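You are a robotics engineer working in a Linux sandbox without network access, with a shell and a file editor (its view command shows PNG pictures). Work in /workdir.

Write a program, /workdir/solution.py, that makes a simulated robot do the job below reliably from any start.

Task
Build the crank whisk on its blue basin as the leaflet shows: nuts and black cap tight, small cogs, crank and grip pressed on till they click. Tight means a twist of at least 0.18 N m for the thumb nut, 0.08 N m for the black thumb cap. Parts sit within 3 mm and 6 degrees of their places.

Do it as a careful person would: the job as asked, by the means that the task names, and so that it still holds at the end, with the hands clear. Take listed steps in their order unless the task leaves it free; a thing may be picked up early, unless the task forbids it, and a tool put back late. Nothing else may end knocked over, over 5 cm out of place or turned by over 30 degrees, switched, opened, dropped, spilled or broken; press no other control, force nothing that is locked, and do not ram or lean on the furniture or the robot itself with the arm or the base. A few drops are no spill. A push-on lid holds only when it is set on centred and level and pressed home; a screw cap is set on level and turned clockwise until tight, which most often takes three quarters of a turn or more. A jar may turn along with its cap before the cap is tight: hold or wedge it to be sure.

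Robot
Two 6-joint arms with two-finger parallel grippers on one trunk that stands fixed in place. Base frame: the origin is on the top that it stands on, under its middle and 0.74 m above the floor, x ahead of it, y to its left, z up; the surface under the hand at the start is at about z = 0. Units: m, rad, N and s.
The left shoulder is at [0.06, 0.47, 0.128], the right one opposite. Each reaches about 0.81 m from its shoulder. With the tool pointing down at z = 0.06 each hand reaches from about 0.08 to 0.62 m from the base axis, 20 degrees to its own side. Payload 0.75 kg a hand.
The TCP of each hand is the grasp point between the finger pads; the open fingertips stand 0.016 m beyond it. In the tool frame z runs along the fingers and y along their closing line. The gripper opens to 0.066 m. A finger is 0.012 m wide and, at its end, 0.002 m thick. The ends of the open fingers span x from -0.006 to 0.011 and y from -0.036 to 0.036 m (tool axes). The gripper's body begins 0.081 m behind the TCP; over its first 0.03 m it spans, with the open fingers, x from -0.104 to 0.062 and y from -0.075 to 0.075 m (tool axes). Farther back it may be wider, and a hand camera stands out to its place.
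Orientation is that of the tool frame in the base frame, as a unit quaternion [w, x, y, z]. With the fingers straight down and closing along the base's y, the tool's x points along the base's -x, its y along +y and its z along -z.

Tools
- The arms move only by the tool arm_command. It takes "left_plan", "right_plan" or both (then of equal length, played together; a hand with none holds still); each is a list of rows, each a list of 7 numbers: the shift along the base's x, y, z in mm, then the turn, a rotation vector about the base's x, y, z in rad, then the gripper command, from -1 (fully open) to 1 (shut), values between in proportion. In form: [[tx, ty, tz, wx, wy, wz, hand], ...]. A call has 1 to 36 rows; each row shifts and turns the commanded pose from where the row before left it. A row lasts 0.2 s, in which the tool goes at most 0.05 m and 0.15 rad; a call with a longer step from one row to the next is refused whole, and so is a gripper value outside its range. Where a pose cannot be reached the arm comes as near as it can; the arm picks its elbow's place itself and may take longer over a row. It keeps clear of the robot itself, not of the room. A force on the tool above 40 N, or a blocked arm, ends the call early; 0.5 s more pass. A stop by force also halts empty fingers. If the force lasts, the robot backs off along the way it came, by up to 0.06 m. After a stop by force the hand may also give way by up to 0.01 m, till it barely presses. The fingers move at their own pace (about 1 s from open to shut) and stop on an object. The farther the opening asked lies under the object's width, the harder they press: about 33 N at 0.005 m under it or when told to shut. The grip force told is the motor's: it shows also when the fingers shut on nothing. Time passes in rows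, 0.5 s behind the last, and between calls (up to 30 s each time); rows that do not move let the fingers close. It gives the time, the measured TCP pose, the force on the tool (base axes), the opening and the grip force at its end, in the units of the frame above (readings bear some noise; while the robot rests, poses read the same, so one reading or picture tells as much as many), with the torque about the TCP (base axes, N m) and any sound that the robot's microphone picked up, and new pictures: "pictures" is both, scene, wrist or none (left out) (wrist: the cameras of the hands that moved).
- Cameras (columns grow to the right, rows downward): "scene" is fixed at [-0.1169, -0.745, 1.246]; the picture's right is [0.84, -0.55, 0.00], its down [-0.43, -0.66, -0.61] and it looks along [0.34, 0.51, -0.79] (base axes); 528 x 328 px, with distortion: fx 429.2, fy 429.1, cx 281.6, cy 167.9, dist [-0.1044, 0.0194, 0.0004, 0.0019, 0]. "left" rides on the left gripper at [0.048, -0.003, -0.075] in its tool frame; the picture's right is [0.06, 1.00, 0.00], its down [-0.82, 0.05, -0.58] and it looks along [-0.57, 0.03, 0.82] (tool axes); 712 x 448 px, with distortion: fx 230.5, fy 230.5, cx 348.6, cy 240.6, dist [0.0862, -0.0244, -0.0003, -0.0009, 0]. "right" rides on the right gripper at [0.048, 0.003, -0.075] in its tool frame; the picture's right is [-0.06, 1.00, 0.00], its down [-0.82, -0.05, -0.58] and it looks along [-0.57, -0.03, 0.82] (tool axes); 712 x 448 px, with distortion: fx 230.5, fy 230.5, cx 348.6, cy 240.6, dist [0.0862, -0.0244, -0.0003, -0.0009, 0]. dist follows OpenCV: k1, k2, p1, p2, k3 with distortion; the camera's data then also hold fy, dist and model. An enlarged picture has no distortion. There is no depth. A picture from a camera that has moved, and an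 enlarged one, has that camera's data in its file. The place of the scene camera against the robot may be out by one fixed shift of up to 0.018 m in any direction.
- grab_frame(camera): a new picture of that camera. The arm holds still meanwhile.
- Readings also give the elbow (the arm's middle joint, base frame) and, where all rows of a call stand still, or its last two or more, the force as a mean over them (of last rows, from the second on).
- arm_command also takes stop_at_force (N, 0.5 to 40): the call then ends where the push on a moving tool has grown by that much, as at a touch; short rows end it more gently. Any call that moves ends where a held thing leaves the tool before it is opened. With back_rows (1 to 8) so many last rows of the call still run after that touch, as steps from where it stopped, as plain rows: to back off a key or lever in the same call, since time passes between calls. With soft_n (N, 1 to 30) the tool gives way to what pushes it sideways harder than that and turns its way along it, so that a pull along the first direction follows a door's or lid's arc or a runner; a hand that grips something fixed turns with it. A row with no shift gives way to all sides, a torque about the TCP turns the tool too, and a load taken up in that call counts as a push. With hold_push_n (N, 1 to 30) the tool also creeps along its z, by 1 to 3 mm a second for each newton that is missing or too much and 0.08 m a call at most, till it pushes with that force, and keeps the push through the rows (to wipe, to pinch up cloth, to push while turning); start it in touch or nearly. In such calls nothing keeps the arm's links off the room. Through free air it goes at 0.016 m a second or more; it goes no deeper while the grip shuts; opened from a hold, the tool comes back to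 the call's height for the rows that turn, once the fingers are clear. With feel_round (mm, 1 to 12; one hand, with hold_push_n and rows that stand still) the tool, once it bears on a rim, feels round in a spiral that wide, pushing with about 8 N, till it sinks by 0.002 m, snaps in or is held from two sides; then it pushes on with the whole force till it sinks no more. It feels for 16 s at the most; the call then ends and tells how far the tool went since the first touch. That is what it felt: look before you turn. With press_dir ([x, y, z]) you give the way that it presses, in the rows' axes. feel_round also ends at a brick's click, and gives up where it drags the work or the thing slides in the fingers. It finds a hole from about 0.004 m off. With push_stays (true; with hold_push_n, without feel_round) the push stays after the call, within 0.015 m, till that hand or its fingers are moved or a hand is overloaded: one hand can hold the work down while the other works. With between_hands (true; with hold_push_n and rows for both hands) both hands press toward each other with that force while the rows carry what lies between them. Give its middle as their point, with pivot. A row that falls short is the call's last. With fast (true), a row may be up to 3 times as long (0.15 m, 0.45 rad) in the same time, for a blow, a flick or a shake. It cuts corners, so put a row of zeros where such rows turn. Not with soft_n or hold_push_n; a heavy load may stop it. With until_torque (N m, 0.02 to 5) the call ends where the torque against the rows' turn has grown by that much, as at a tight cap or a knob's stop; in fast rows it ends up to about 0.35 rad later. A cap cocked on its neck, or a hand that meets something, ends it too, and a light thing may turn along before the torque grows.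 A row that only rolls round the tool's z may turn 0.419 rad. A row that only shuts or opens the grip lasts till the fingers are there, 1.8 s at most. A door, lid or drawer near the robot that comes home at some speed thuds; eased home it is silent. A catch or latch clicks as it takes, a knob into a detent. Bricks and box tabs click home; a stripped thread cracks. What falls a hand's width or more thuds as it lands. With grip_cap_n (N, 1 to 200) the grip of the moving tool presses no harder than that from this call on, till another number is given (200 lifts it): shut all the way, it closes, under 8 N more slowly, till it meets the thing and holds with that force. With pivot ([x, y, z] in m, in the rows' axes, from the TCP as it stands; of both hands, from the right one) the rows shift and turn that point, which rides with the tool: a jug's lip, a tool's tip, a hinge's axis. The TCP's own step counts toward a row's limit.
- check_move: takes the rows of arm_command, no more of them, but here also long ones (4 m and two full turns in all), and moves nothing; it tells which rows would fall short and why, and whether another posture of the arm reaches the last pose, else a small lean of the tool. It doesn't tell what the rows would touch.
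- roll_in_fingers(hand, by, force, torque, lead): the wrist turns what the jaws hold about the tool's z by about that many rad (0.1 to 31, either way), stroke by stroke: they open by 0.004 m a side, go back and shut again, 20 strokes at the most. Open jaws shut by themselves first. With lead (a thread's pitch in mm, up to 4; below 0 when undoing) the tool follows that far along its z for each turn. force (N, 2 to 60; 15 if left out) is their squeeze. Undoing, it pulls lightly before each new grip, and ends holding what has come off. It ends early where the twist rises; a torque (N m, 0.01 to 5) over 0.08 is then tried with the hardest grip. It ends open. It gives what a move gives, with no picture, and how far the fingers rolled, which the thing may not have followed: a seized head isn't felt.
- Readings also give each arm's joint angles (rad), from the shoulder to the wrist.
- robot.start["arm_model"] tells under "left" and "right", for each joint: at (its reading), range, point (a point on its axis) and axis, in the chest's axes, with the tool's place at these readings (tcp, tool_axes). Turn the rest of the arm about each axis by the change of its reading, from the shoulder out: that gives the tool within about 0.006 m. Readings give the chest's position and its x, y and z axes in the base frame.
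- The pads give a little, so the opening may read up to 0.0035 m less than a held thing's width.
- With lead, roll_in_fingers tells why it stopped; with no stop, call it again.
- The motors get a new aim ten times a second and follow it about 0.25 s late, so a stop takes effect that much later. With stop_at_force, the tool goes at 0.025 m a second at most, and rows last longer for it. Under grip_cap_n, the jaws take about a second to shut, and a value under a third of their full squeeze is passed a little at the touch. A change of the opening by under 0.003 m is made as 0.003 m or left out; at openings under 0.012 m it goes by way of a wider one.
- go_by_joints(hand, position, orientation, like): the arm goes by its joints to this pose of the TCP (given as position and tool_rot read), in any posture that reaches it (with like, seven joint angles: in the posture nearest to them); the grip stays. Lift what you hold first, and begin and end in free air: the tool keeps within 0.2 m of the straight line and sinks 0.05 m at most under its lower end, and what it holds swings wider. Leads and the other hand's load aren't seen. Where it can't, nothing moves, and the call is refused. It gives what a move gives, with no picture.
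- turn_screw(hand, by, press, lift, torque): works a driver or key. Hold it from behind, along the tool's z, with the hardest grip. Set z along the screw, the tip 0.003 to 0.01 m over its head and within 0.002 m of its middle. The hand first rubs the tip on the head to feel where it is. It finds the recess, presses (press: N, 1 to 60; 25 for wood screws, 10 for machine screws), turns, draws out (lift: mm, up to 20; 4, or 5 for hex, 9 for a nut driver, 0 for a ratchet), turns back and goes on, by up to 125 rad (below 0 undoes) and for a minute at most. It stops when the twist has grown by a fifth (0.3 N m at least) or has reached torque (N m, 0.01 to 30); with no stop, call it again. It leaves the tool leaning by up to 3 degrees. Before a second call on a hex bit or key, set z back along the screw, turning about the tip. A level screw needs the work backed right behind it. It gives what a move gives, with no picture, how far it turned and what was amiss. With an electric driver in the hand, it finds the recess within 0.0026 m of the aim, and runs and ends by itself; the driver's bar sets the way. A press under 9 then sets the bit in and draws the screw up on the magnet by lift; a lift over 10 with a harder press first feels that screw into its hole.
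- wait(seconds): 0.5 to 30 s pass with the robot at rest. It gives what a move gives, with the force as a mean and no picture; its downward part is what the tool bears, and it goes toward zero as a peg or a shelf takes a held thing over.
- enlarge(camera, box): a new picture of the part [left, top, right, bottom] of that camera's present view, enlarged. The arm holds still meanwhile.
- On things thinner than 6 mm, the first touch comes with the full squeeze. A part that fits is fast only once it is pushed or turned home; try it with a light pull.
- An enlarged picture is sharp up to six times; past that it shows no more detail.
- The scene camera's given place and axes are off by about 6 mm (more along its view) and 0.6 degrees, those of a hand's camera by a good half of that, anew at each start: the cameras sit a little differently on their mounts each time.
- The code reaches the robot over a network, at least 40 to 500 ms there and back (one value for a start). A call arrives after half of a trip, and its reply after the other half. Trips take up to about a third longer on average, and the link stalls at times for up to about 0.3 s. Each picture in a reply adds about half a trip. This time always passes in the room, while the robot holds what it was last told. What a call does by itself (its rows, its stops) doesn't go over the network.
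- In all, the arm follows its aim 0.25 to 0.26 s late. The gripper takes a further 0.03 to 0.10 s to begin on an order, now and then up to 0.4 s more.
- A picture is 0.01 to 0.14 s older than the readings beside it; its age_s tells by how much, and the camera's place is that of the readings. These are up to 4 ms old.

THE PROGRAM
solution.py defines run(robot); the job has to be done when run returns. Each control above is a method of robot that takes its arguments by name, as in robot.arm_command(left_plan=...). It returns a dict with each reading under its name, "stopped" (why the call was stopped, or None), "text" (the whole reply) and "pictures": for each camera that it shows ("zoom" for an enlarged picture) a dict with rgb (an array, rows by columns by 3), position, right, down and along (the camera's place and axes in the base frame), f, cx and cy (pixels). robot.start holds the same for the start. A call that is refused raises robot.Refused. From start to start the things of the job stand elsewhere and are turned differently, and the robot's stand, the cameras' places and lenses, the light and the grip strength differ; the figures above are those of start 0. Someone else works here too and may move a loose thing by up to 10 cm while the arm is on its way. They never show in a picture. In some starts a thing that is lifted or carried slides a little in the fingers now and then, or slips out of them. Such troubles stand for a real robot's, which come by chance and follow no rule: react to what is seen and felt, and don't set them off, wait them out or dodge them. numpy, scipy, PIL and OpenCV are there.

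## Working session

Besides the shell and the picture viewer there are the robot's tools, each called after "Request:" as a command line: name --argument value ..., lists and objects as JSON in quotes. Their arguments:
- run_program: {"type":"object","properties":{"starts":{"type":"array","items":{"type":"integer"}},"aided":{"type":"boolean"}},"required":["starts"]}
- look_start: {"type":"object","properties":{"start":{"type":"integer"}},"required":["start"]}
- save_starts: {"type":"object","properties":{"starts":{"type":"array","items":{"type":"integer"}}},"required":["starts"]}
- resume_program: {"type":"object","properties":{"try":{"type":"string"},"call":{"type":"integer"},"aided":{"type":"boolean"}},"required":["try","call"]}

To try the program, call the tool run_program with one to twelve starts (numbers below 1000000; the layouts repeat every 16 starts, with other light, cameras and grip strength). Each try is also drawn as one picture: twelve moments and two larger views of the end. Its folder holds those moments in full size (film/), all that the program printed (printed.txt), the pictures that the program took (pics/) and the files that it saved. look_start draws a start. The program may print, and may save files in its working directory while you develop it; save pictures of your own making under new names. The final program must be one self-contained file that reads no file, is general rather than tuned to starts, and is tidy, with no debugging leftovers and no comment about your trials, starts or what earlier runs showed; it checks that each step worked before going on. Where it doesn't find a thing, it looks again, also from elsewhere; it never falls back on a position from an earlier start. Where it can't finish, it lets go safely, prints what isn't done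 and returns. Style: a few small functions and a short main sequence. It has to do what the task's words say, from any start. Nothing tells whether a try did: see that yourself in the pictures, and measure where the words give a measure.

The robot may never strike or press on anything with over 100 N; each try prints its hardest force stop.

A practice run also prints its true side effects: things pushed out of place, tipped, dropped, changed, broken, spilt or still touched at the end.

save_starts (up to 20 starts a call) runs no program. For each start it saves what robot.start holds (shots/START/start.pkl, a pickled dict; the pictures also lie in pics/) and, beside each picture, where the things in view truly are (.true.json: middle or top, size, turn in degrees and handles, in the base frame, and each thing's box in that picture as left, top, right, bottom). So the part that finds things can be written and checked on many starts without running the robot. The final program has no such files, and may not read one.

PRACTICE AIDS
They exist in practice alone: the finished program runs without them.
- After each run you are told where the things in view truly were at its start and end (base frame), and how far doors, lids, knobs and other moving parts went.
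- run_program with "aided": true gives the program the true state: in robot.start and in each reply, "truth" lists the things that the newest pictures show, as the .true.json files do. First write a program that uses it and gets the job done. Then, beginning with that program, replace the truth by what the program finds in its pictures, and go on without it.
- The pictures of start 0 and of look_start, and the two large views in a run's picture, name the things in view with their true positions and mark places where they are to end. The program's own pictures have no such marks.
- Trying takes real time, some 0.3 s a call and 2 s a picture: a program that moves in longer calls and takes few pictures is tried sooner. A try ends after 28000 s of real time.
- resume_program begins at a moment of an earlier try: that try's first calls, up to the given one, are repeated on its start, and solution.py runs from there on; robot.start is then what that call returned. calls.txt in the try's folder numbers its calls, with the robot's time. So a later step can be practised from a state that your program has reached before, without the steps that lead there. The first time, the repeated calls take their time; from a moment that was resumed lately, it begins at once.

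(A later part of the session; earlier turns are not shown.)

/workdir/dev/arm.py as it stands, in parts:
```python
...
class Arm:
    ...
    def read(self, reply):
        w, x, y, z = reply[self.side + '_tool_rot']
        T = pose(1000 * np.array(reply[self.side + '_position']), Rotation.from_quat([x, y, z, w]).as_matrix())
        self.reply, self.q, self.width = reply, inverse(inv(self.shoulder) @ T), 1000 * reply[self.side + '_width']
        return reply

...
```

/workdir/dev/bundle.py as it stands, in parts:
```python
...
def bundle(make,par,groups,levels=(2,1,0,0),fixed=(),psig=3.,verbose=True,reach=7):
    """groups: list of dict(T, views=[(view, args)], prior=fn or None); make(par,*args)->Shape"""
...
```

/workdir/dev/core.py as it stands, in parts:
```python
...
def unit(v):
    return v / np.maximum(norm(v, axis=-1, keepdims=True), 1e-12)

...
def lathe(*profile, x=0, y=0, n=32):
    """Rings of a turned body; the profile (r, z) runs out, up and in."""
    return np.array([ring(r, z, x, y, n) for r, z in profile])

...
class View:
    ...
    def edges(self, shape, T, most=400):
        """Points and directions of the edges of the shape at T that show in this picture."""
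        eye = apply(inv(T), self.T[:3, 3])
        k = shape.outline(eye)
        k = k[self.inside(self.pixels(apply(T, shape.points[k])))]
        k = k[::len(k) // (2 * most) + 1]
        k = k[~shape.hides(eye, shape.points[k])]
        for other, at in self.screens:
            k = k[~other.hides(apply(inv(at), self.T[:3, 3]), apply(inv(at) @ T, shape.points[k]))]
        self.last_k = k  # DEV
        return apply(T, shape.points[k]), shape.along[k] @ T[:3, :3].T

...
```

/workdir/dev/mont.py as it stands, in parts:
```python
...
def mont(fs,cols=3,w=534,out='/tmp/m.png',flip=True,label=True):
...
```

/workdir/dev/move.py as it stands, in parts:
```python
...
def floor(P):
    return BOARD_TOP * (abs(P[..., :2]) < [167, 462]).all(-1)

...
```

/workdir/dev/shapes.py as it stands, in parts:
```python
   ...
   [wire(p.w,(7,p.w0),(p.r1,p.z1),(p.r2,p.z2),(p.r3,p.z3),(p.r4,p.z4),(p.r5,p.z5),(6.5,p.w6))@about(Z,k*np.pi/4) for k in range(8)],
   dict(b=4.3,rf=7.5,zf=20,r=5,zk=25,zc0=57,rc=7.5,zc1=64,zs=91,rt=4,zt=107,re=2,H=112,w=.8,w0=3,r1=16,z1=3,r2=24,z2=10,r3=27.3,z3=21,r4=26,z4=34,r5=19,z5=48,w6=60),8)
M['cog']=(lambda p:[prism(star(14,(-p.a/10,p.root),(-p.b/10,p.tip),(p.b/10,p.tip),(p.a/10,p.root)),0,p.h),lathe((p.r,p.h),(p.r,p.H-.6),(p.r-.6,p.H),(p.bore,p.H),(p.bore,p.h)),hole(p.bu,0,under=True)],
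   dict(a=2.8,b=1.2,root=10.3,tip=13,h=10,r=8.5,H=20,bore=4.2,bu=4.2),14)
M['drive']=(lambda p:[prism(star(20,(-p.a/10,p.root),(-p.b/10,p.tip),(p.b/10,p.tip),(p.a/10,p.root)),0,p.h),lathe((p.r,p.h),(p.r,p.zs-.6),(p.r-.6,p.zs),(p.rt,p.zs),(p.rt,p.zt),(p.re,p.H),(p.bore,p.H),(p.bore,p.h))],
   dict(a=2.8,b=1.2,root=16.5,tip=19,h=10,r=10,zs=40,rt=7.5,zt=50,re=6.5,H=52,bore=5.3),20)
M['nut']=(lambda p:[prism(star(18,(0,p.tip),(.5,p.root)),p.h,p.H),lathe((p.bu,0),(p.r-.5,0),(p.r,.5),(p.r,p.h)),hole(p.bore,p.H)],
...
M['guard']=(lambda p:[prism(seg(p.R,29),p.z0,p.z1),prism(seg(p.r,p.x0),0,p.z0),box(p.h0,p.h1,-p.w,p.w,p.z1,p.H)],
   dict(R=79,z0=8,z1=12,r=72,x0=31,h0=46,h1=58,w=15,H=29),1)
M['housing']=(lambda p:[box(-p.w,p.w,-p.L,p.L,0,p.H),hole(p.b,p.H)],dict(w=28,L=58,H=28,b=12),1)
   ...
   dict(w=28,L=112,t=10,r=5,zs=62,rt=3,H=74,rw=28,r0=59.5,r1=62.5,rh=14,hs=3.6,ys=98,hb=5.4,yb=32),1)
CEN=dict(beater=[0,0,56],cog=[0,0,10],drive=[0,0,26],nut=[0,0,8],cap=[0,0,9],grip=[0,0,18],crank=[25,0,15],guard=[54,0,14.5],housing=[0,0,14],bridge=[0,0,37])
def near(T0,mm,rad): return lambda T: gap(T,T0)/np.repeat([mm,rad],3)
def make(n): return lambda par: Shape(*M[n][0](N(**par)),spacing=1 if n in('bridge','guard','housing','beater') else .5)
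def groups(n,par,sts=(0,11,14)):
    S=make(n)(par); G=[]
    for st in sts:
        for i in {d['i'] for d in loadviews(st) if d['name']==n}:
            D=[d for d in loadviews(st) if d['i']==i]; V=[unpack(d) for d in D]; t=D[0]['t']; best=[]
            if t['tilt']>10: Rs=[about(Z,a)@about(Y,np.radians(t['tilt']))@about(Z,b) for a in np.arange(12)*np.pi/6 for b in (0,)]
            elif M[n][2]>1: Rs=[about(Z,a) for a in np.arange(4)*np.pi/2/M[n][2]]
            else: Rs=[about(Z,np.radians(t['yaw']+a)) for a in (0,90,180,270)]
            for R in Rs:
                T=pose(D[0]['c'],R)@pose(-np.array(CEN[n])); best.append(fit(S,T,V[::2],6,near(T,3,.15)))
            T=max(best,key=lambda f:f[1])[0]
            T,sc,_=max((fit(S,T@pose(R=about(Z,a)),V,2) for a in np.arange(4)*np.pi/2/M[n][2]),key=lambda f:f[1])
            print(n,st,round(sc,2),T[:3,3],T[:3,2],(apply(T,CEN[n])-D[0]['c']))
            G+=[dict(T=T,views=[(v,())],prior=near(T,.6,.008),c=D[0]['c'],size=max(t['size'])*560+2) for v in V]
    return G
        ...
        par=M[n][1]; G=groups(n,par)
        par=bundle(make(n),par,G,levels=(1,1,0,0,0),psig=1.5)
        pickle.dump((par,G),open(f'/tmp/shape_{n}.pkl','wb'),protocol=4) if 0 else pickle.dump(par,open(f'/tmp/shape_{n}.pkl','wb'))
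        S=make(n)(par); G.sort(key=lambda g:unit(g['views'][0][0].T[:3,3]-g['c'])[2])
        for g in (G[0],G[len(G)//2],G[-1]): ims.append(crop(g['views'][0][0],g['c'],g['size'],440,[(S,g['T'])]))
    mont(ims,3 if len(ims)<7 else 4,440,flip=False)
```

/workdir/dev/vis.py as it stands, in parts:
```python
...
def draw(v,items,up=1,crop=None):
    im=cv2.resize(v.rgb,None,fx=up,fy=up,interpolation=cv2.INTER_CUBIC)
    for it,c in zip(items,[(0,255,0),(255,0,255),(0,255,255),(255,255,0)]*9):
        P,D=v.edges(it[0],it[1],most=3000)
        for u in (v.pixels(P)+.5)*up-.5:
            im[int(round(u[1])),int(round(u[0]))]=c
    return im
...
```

View /tmp/m.png

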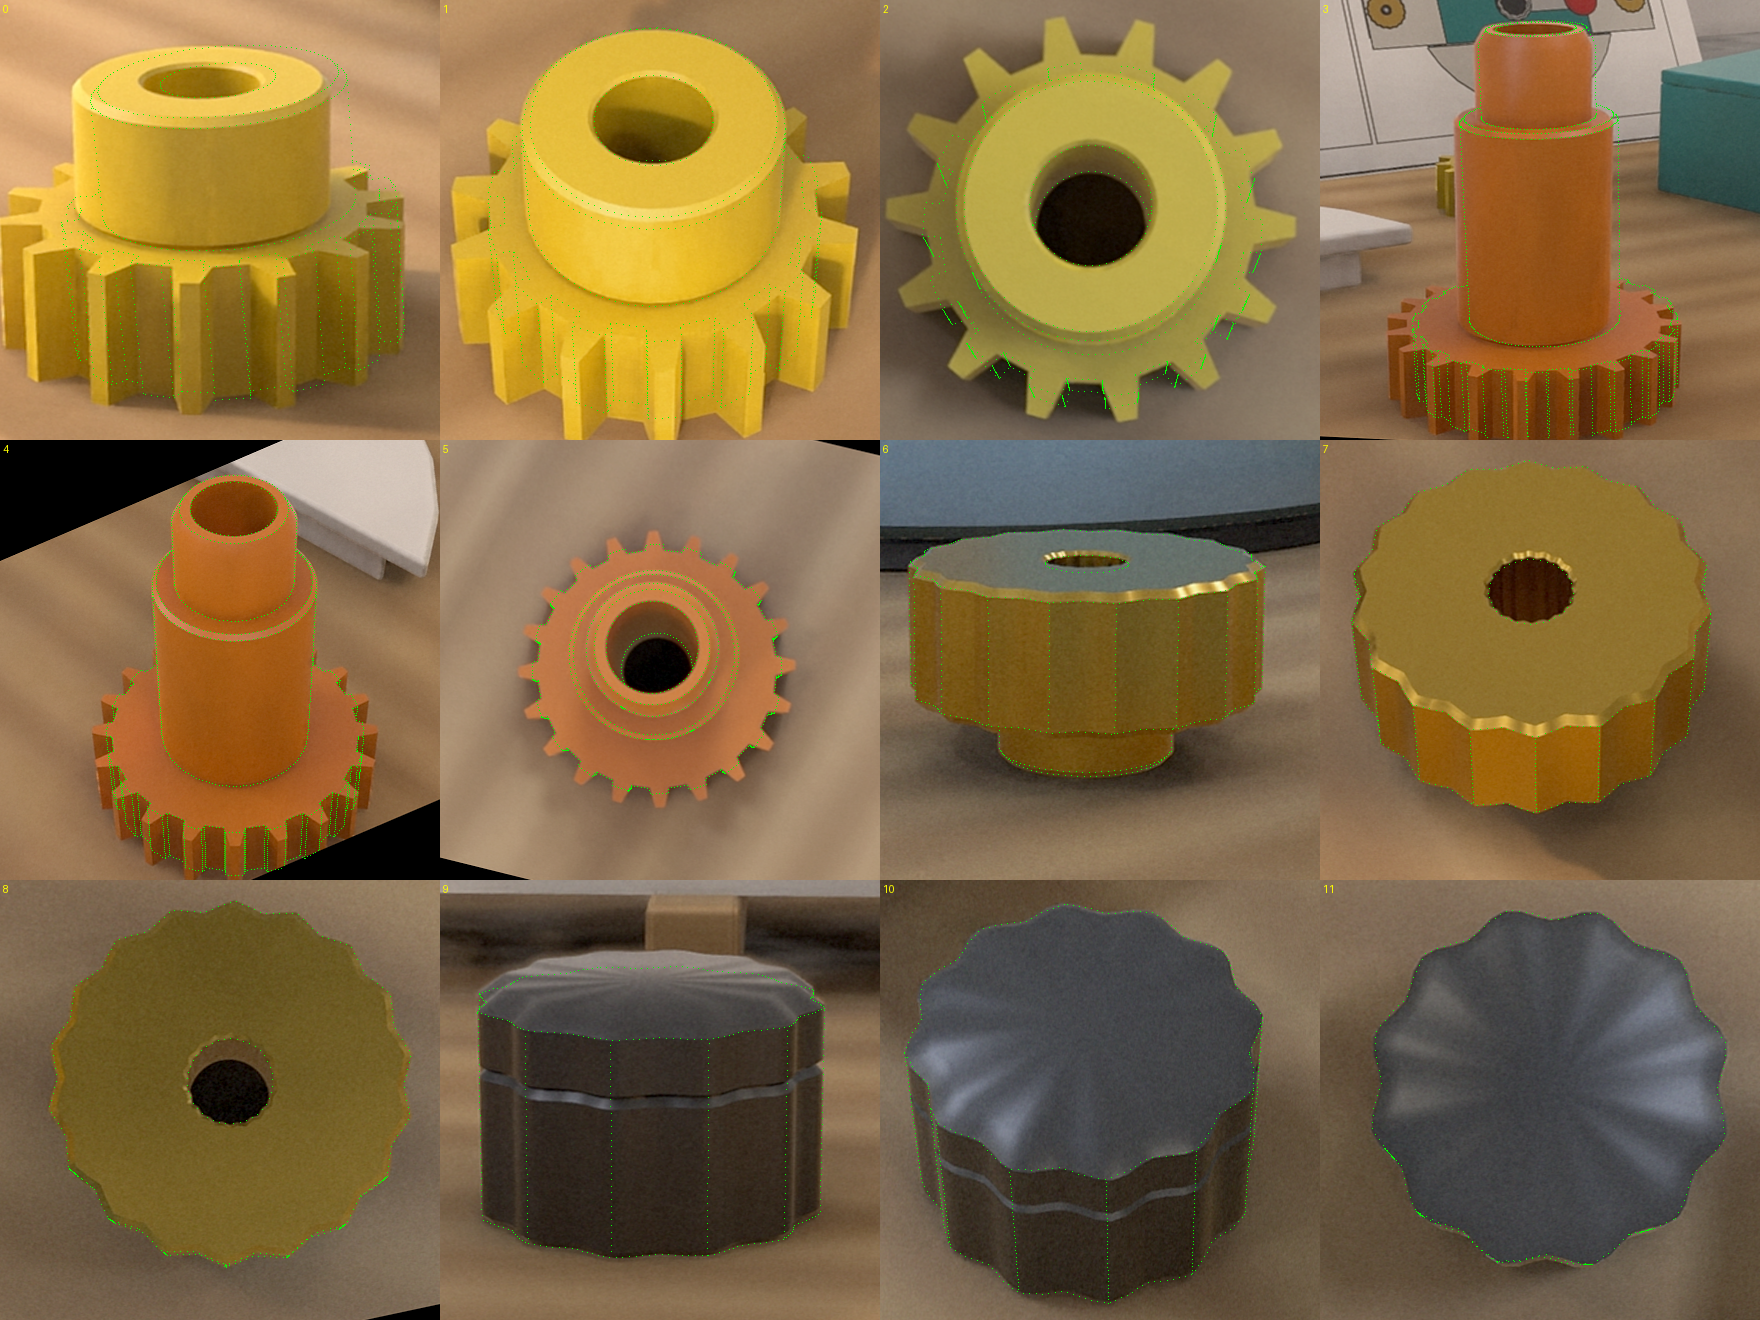

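```bash
cd /workdir/dev; python - <<'E'
s=open('core.py').read()
s=s.replace('''        k = k[::len(k) // (2 * most) + 1]
''','''        length = np.cumsum(norm(np.cross(shape.along[k], unit(shape.points[k] - eye)), axis=1))
        k = k[np.diff(np.floor(length / max(1, len(k) / most / 2)), prepend=0) > 0]
''')
open('core.py','w').write(s)
s=open('shapes.py').read()
s=s.replace("a=2.8,b=1.2,root=10.3,tip=13,h=10,r=8.5,H=20,bore=4.2,bu=4.2","a=2.3,b=.9,root=12,tip=15.5,h=10,r=9.5,H=20,bore=4.3,bu=4.6")
s=s.replace("a=2.8,b=1.2,root=16.5,tip=19,h=10,r=10,zs=40,rt=7.5,zt=50,re=6.5,H=52,bore=5.3","a=2.3,b=1,root=18.4,tip=21.5,h=10,r=11,zs=40,rt=8,zt=50,re=6.8,H=52,bore=5.4")
open('shapes.py','w').write(s)
E
export OMP_NUM_THREADS=1; python shapes.py cog drive grip beater; cp /tmp/m.png /tmp/m1.png;  python shapes.py crank guard housing bridge
```

```text
cog 0 0.3 [-141.64  -20.12   13.56] [-0.01 -0.01  1.  ] [-0.71  0.83  1.55]
cog 11 0.27 [-105.95  -15.03   13.21] [ 0.01 -0.02  1.  ] [ 0.12 -0.27  1.21]
cog 14 0.39 [-128.5  -468.84   14.83] [ 0.01 -1.   -0.  ] [-0.44 -0.84  1.79]
cog 14 0.31 [-182.99  152.06   15.7 ] [-0.95  0.01 -0.3 ] [ 0.49 -0.82  0.65]
a=2.55(0.02) b=1.05(0.01) root=12.36(0.01) tip=15.33(0.01) h=10.05(0.02) r=9.52(0.01) H=20.03(0.02) bore=4.35(0.02) bu=5.37(0.03) | score [0.05 0.18 0.79 0.78 0.76 0.73 0.8  0.77 0.71 0.75 0.73 0.72 0.71 0.74 0.82 0.84]
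drive 0 0.32 [  39.03 -298.46   12.47] [ 0. -0.  1.] [ 0.08 -0.54  0.47]
drive 11 0.46 [-106.35 -160.62   13.46] [ 0. -0.  1.] [-0.32 -0.64  1.46]
a=2.64(0.03) b=1.07(0.03) root=18.41(0.03) tip=21.31(0.02) h=9.95(0.04) r=10.96(0.02) zs=39.95(0.06) rt=7.95(0.03) zt=49.91(0.21) re=6.84(0.03) H=52.03(0.07) bore=5.46(0.03) | score [0.72 0.78 0.72 0.74 0.73 0.75 0.71 0.79 0.77 0.8  0.81 0.73 0.78 0.78]
grip 0 0.34 [ -30.89 -395.39   24.13] [-0.24 -0.96  0.1 ] [ 0.74 -0.76  0.94]
grip 11 0.39 [  68.17 -409.86   24.61] [-0.93 -0.35  0.1 ] [-0.59 -1.21  1.34]
grip 14 0.42 [   3.56 -343.65   24.73] [-0.49 -0.87  0.09] [-0.22 -1.27  2.43]
b=4.85(0.03) r=11.01(0.01) z0=22.06(0.10) r1=13.43(0.04) z1=25.89(0.12) r2=13.46(0.04) z2=29.45(0.39) r3=12.94(0.03) z3=31.85(0.04) r4=9.49(0.11) z4=35.31(0.07) H=37.28(0.09) | score [0.63 0.56 0.58 0.64 0.68 0.69 0.73 0.58 0.54 0.6  0.54 0.66 0.69 0.59 0.65 0.63]
beater 0 0.53 [159.07 146.87  17.99] [0. 0. 1.] [0.19 0.89 5.99]
beater 11 0.47 [163.07 133.55  18.47] [ 0.01 -0.01  1.  ] [0.73 0.22 6.47]
beater 14 0.31 [216.28  30.9   30.  ] [ 0.99 -0.03 -0.12] [ 4.87 -1.52  1.37]
b=2.94(0.12) rf=7.91(0.04) zf=19.64(0.27) r=4.97(0.03) zk=24.38(0.39) zc0=57.46(0.12) rc=7.49(0.04) zc1=65.51(0.12) zs=89.00(0.13) rt=3.96(0.05) zt=104.36(0.34) re=1.94(0.13) H=107.60(0.17) w=-0.00(0.01) w0=1.31(0.11) r1=16.80(0.17) z1=3.38(0.12) r2=24.35(0.10) z2=9.80(0.16) r3=27.38(0.05) z3=19.30(0.19) r4=24.82(0.07) z4=36.25(0.21) r5=17.69(0.15) z5=49.87(0.21) w6=61.04(0.13) | score [0.7  0.61 0.58 0.63 0.56 0.62 0.61 0.66 0.65 0.62 0.63 0.65 0.73 0.61 0.53 0.54]
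crank 0 0.27 [ -99.18 -315.35   14.64] [-0.01  0.03  1.  ] [ 0.47 -1.43  2.09]
crank 11 0.44 [-159.61 -215.38   14.72] [ 0.   -0.02  1.  ] [-0.51 -0.46  2.3 ]
b=8.37(0.03) r=13.95(0.03) h=10.77(0.05) L=63.38(0.08) w=7.79(0.02) z0=0.30(0.08) t=8.27(0.07) pr=3.94(0.03) pz=27.17(0.24) pe=2.53(0.05) H=29.71(0.11) px=54.67(0.08) | score [0.62 0.52 0.69 0.64 0.66 0.61 0.61 0.63 0.6  0.58 0.65 0.72 0.73 0.63]
guard 0 0.38 [  59.02 -226.52   11.09] [-0.01  0.    1.  ] [ 0.8  -1.33 -0.61]
guard 11 0.4 [  58.44 -225.82   11.75] [-0.01  0.01  1.  ] [ 0.28 -0.44 -0.17]
R=79.04(0.07) z0=9.43(0.08) z1=9.46(0.08) r=69.74(0.11) x0=29.08(0.04) h0=46.27(0.08) h1=57.27(0.08) w=15.07(0.08) H=26.45(0.13) | score [0.53 0.69 0.61 0.64 0.57 0.67 0.62 0.52 0.67 0.57 0.58 0.57 0.59 0.62]
housing 0 0.46 [ 115.17 -434.44   12.6 ] [-0.  0.  1.] [ 1.14 -0.4   0.6 ]
housing 11 0.6 [ -42.35 -390.96   13.25] [-0.  0.  1.] [-0.39 -0.92  1.25]
w=27.85(0.04) L=57.96(0.07) H=27.76(0.05) b=11.89(0.05) | score [0.91 0.89 0.87 0.91 0.9  0.9  0.88 0.84 0.93 0.9  0.91 0.84 0.86 0.84]
bridge 0 0.57 [-10.01 300.38  24.81] [-0.01  0.    1.  ] [-0.2   0.43  0.8 ]
bridge 11 0.56 [ -9.49 300.37  25.43] [0. 0. 1.] [0.56 0.42 1.43]
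w=28.14(0.04) L=112.25(0.11) t=10.15(0.08) r=4.86(0.05) zs=62.66(0.18) rt=2.82(0.11) H=73.74(0.24) rw=27.91(0.11) r0=59.80(0.07) r1=63.38(0.07) rh=14.55(0.10) hs=3.43(0.11) ys=97.15(0.17) hb=5.40(0.08) yb=34.02(0.11) | score [0.85 0.85 0.8  0.81 0.77 0.76 0.82 0.85 0.83 0.91 0.83 0.84 0.82 0.83]
```

View /tmp/m1.png

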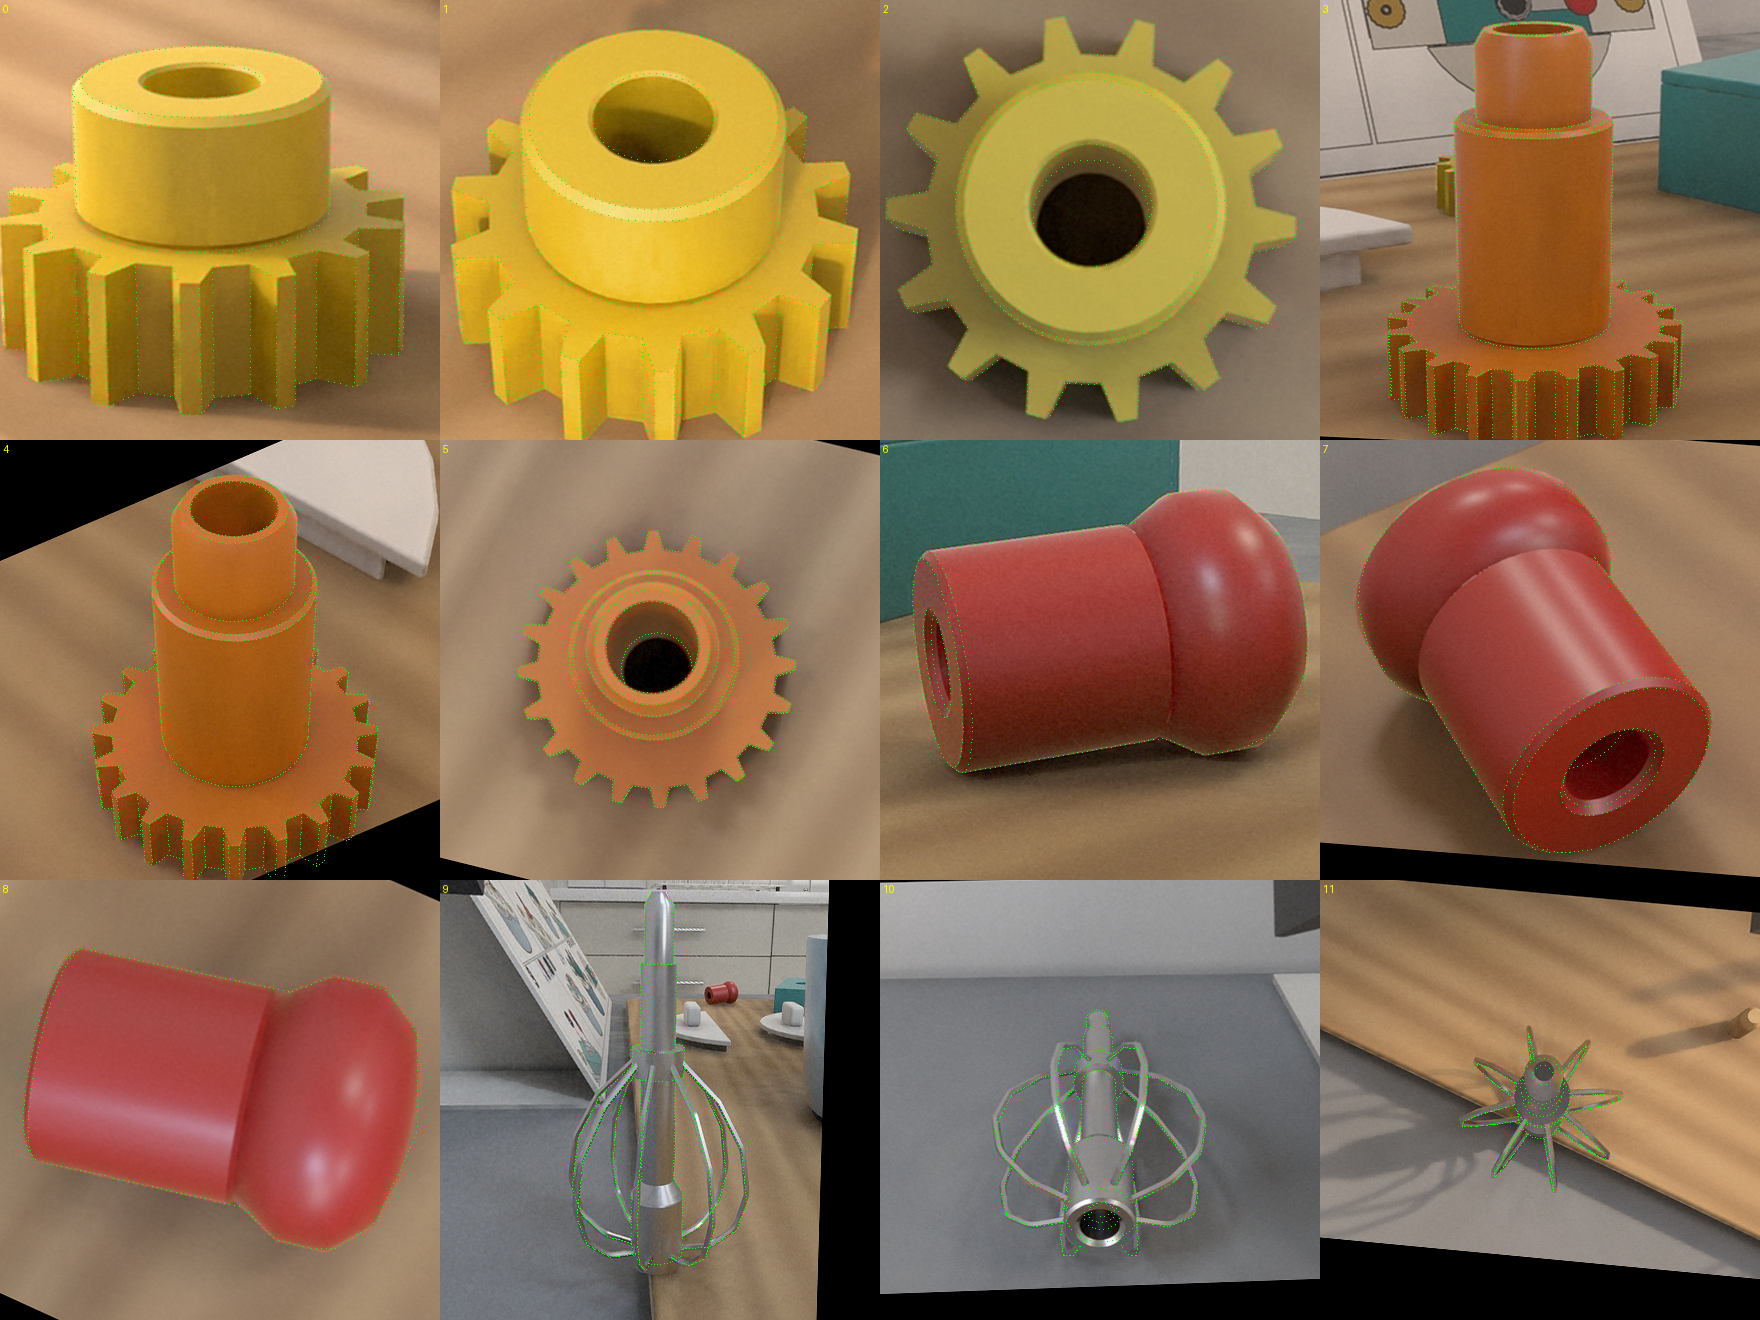

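View /tmp/m.png

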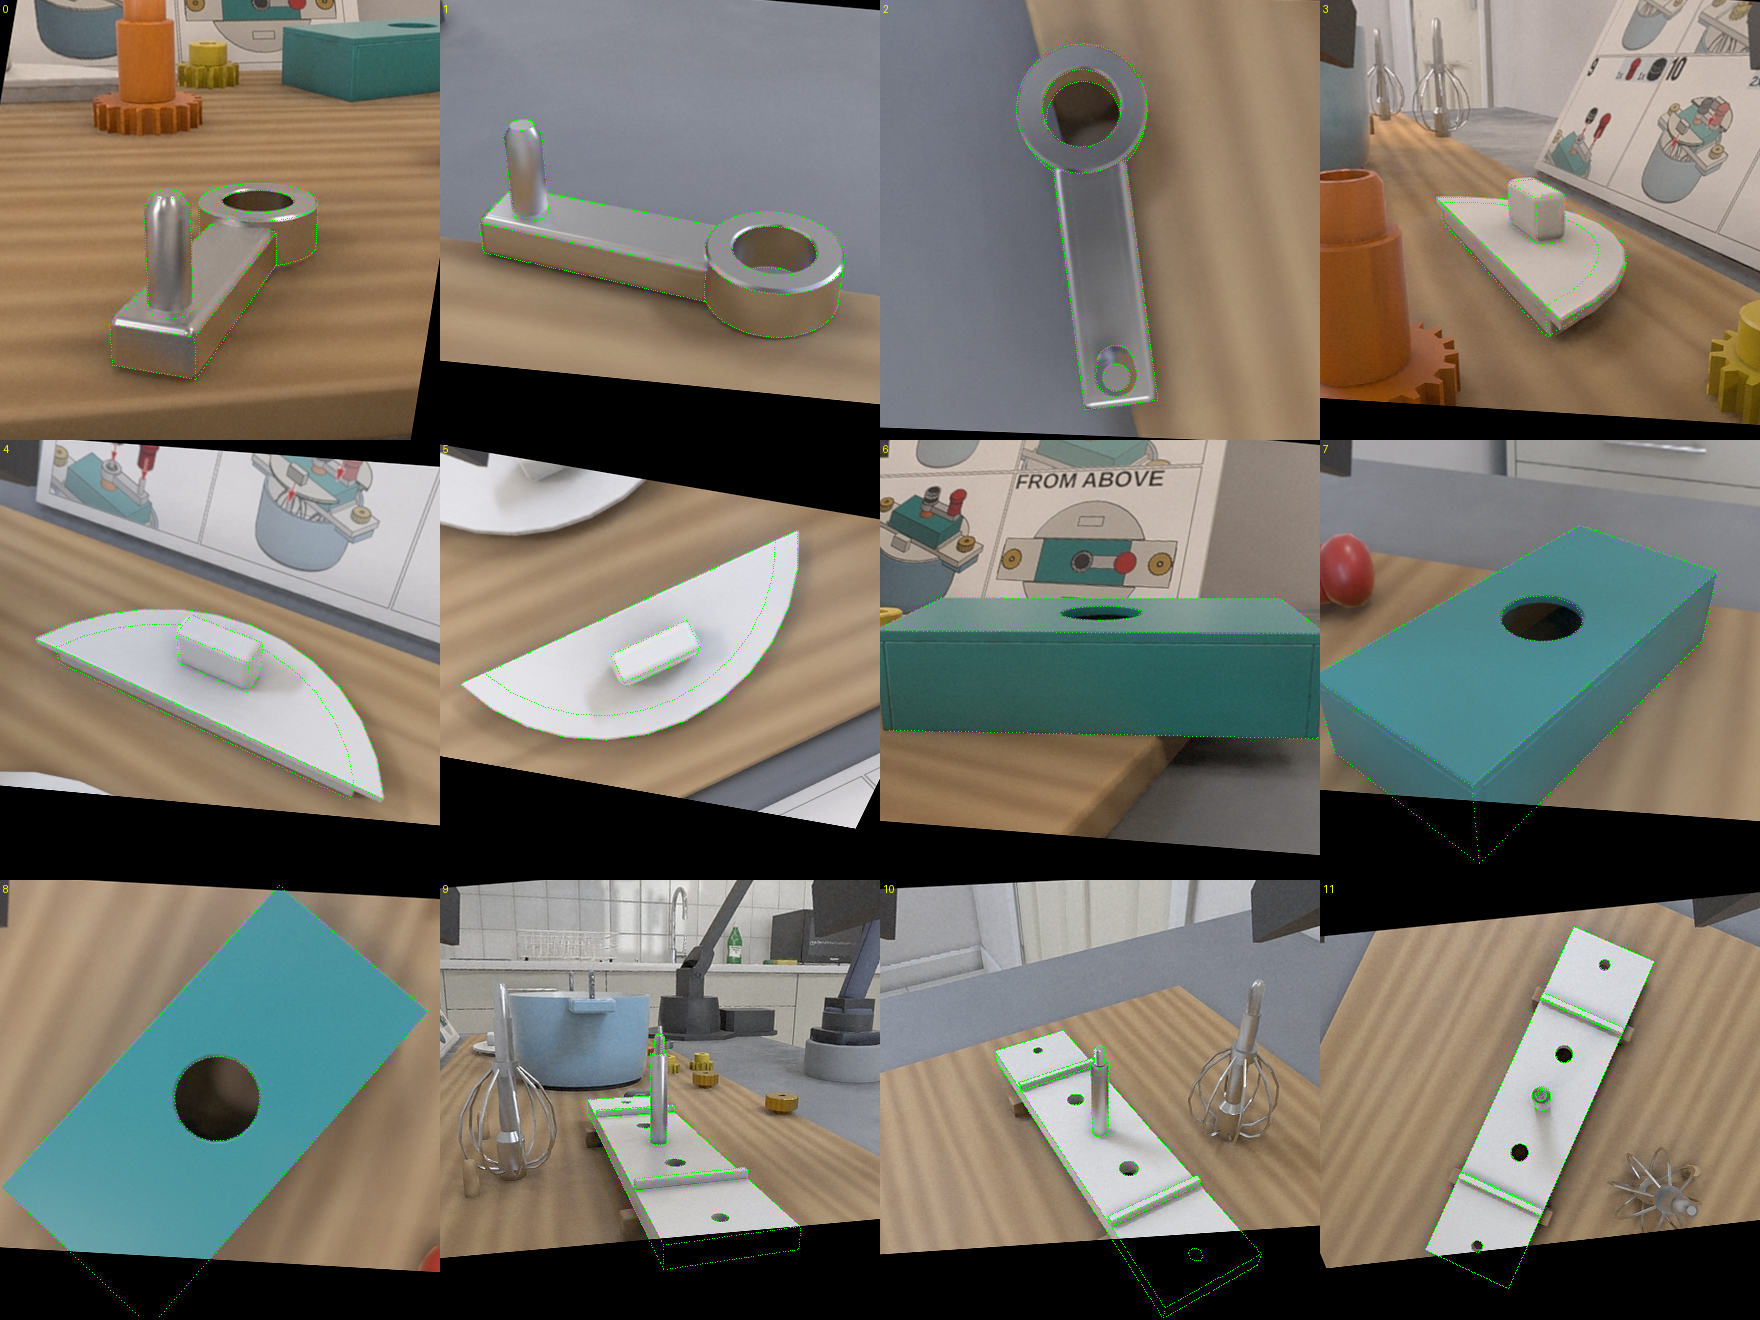

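```bash
cd /workdir/dev; python - <<'E'
s=open('shapes.py').read()
s=s.replace("dict(b=4.3,rf=7.5,zf=20,r=5,zk=25,zc0=57,rc=7.5,zc1=64,zs=91,rt=4,zt=107,re=2,H=112,w=.8,w0=3,r1=16,z1=3,r2=24,z2=10,r3=27.3,z3=21,r4=26,z4=34,r5=19,z5=48,w6=60)","dict(b=4.5,rf=8,zf=24,r=5,zk=29,zc0=62,rc=7.5,zc1=70,zs=93.5,rt=4,zt=108,re=2,H=112,w=.9,w0=6,r1=17,z1=7.5,r2=24.6,z2=14,r3=27.6,z3=24,r4=25,z4=41,r5=18,z5=54,w6=65)")
s=s.replace("R=79,z0=8,z1=12,r=72,x0=31,h0=46,h1=58,w=15,H=29","R=79,z0=6,z1=9,r=70,x0=29.5,h0=46.3,h1=57.5,w=15,H=28")
s=s.replace("par=bundle(make(n),par,G,levels=(1,1,0,0,0),psig=1.5)","par=bundle(make(n),par,G,levels=(1,0,0,0) if n!='guard' else (0,0,0),psig=1.5,fixed=('w','H') if n=='beater' else ('z0',) if n=='guard' else ())")
s=s.replace("CEN=dict(","""M['basin']=(lambda p:[lathe((p.rf,0),(p.rf,p.zf),(p.rb,p.zf+.2),(p.rm,p.zm),(p.R,p.H),(p.Ri,p.H),(p.ri,25),(p.rfl,p.zfl),(0,p.zfl),n=64)]+[b for s in (1,-1) for b in (box(-p.ey,p.ey,*sorted((74*s,p.ex*s)),p.ez0,p.ez1),lathe((3,p.ez1),(3,p.sz-2),(p.se,p.sz),(0,p.sz),y=s*97,n=16),lathe((p.pr,p.zfl),(p.pr,p.pz-3),(p.pe,p.pz),(0,p.pz),y=s*34,n=16))],
   dict(rf=66,zf=4,rb=70,rm=74.4,zm=25,R=78,H=96,Ri=73.5,ri=70.5,rfl=67,zfl=6,ey=20,ex=113,ez0=86,ez1=95.5,sz=120,se=1.8,pr=4,pz=26,pe=2.3),1)
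CEN=dict(basin=[0,0,48],""").replace("if t['tilt']>10:","if n=='basin': Rs=[np.eye(3)]\n            elif t['tilt']>10:").replace("'beater') else","'beater','basin') else")
s=s.replace("for g in (G[0],G[len(G)//2],G[-1])","for g in (G[0],G[1],G[len(G)//2],G[-1]) if n!='basin' else []").replace("mont(ims,3 if len(ims)<7 else 4,440","ims=[cv2.resize(i,(440,440)) for i in ims]; mont(ims,4,440")
s=s.replace("        for g in (G[0]","        if n=='basin': ims+=[cv2.rotate(draw(g['views'][0][0],[(S,g['T'])])[:,132:580],1) for g in sorted(G,key=lambda g:-g['views'][0][0].f*g['score'])[:16:2]]\n        for g in (G[0]")
s=s.replace("g['size'],440","g['size']*(.6 if n=='guard' else 1),440")
open('shapes.py','w').write(s)
E
export OMP_NUM_THREADS=1; python shapes.py beater guard basin
```

```text
beater 0 0.56 [159.1  146.81  13.7 ] [ 0. -0.  1.] [0.13 0.81 1.7 ]
beater 11 0.5 [163.33 133.36  14.12] [ 0. -0.  1.] [0.46 0.34 2.12]
beater 14 0.36 [212.91  32.26  31.51] [ 0.99 -0.03 -0.13] [ 1.42 -0.61  2.38]
b=4.43(0.08) rf=7.93(0.04) zf=23.78(0.26) r=4.98(0.03) zk=28.75(0.37) zc0=61.70(0.11) rc=7.52(0.05) zc1=69.74(0.10) zs=93.25(0.12) rt=3.99(0.05) zt=108.41(0.35) re=1.94(0.12) w0=5.64(0.10) r1=17.04(0.16) z1=7.95(0.11) r2=24.45(0.09) z2=14.82(0.15) r3=27.49(0.04) z3=26.48(0.21) r4=25.56(0.08) z4=40.55(0.21) r5=18.00(0.16) z5=54.73(0.22) w6=66.33(0.11) | score [0.74 0.73 0.76 0.74 0.74 0.77 0.69 0.78 0.76 0.73 0.76 0.75 0.8  0.7  0.61 0.6 ]
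guard 0 0.44 [  58.59 -226.91   14.13] [-0.01  0.    1.  ] [ 0.44 -1.71  2.2 ]
guard 11 0.45 [  58.39 -225.8    13.87] [-0.02  0.    1.  ] [ 0.09 -0.58  2.46]
R=78.55(0.07) z1=9.09(0.07) r=69.96(0.22) x0=29.90(0.07) h0=46.07(0.08) h1=56.96(0.08) w=15.03(0.08) H=26.16(0.13) | score [0.66 0.86 0.63 0.74 0.74 0.6  0.72 0.6  0.82 0.55 0.67 0.64 0.54 0.73]
basin 0 0.33 [ 0.27  0.32 12.25] [ 0. -0.  1.] [0.28 0.28 0.25]
basin 11 0.3 [ 0.31 -0.15 11.95] [0. 0. 1.] [ 0.32 -0.09 -0.05]
rf=66.21(0.15) zf=5.86(0.14) rb=70.95(0.09) rm=74.42(0.08) zm=22.65(0.54) R=77.66(0.03) H=95.83(0.09) Ri=73.57(0.03) ri=70.50(1.50) rfl=67.02(0.08) zfl=10.36(0.20) ey=19.61(0.03) ex=112.47(0.04) ez0=85.02(0.10) ez1=95.11(0.09) sz=119.36(0.10) se=3.00(0.04) pr=3.94(0.05) pz=26.69(0.21) pe=4.22(0.05) | score [0.69 0.66 0.6  0.46 0.69 0.65 0.44 0.7  0.5  0.44 0.69 0.47 0.66 0.5  0.39 0.69]
```

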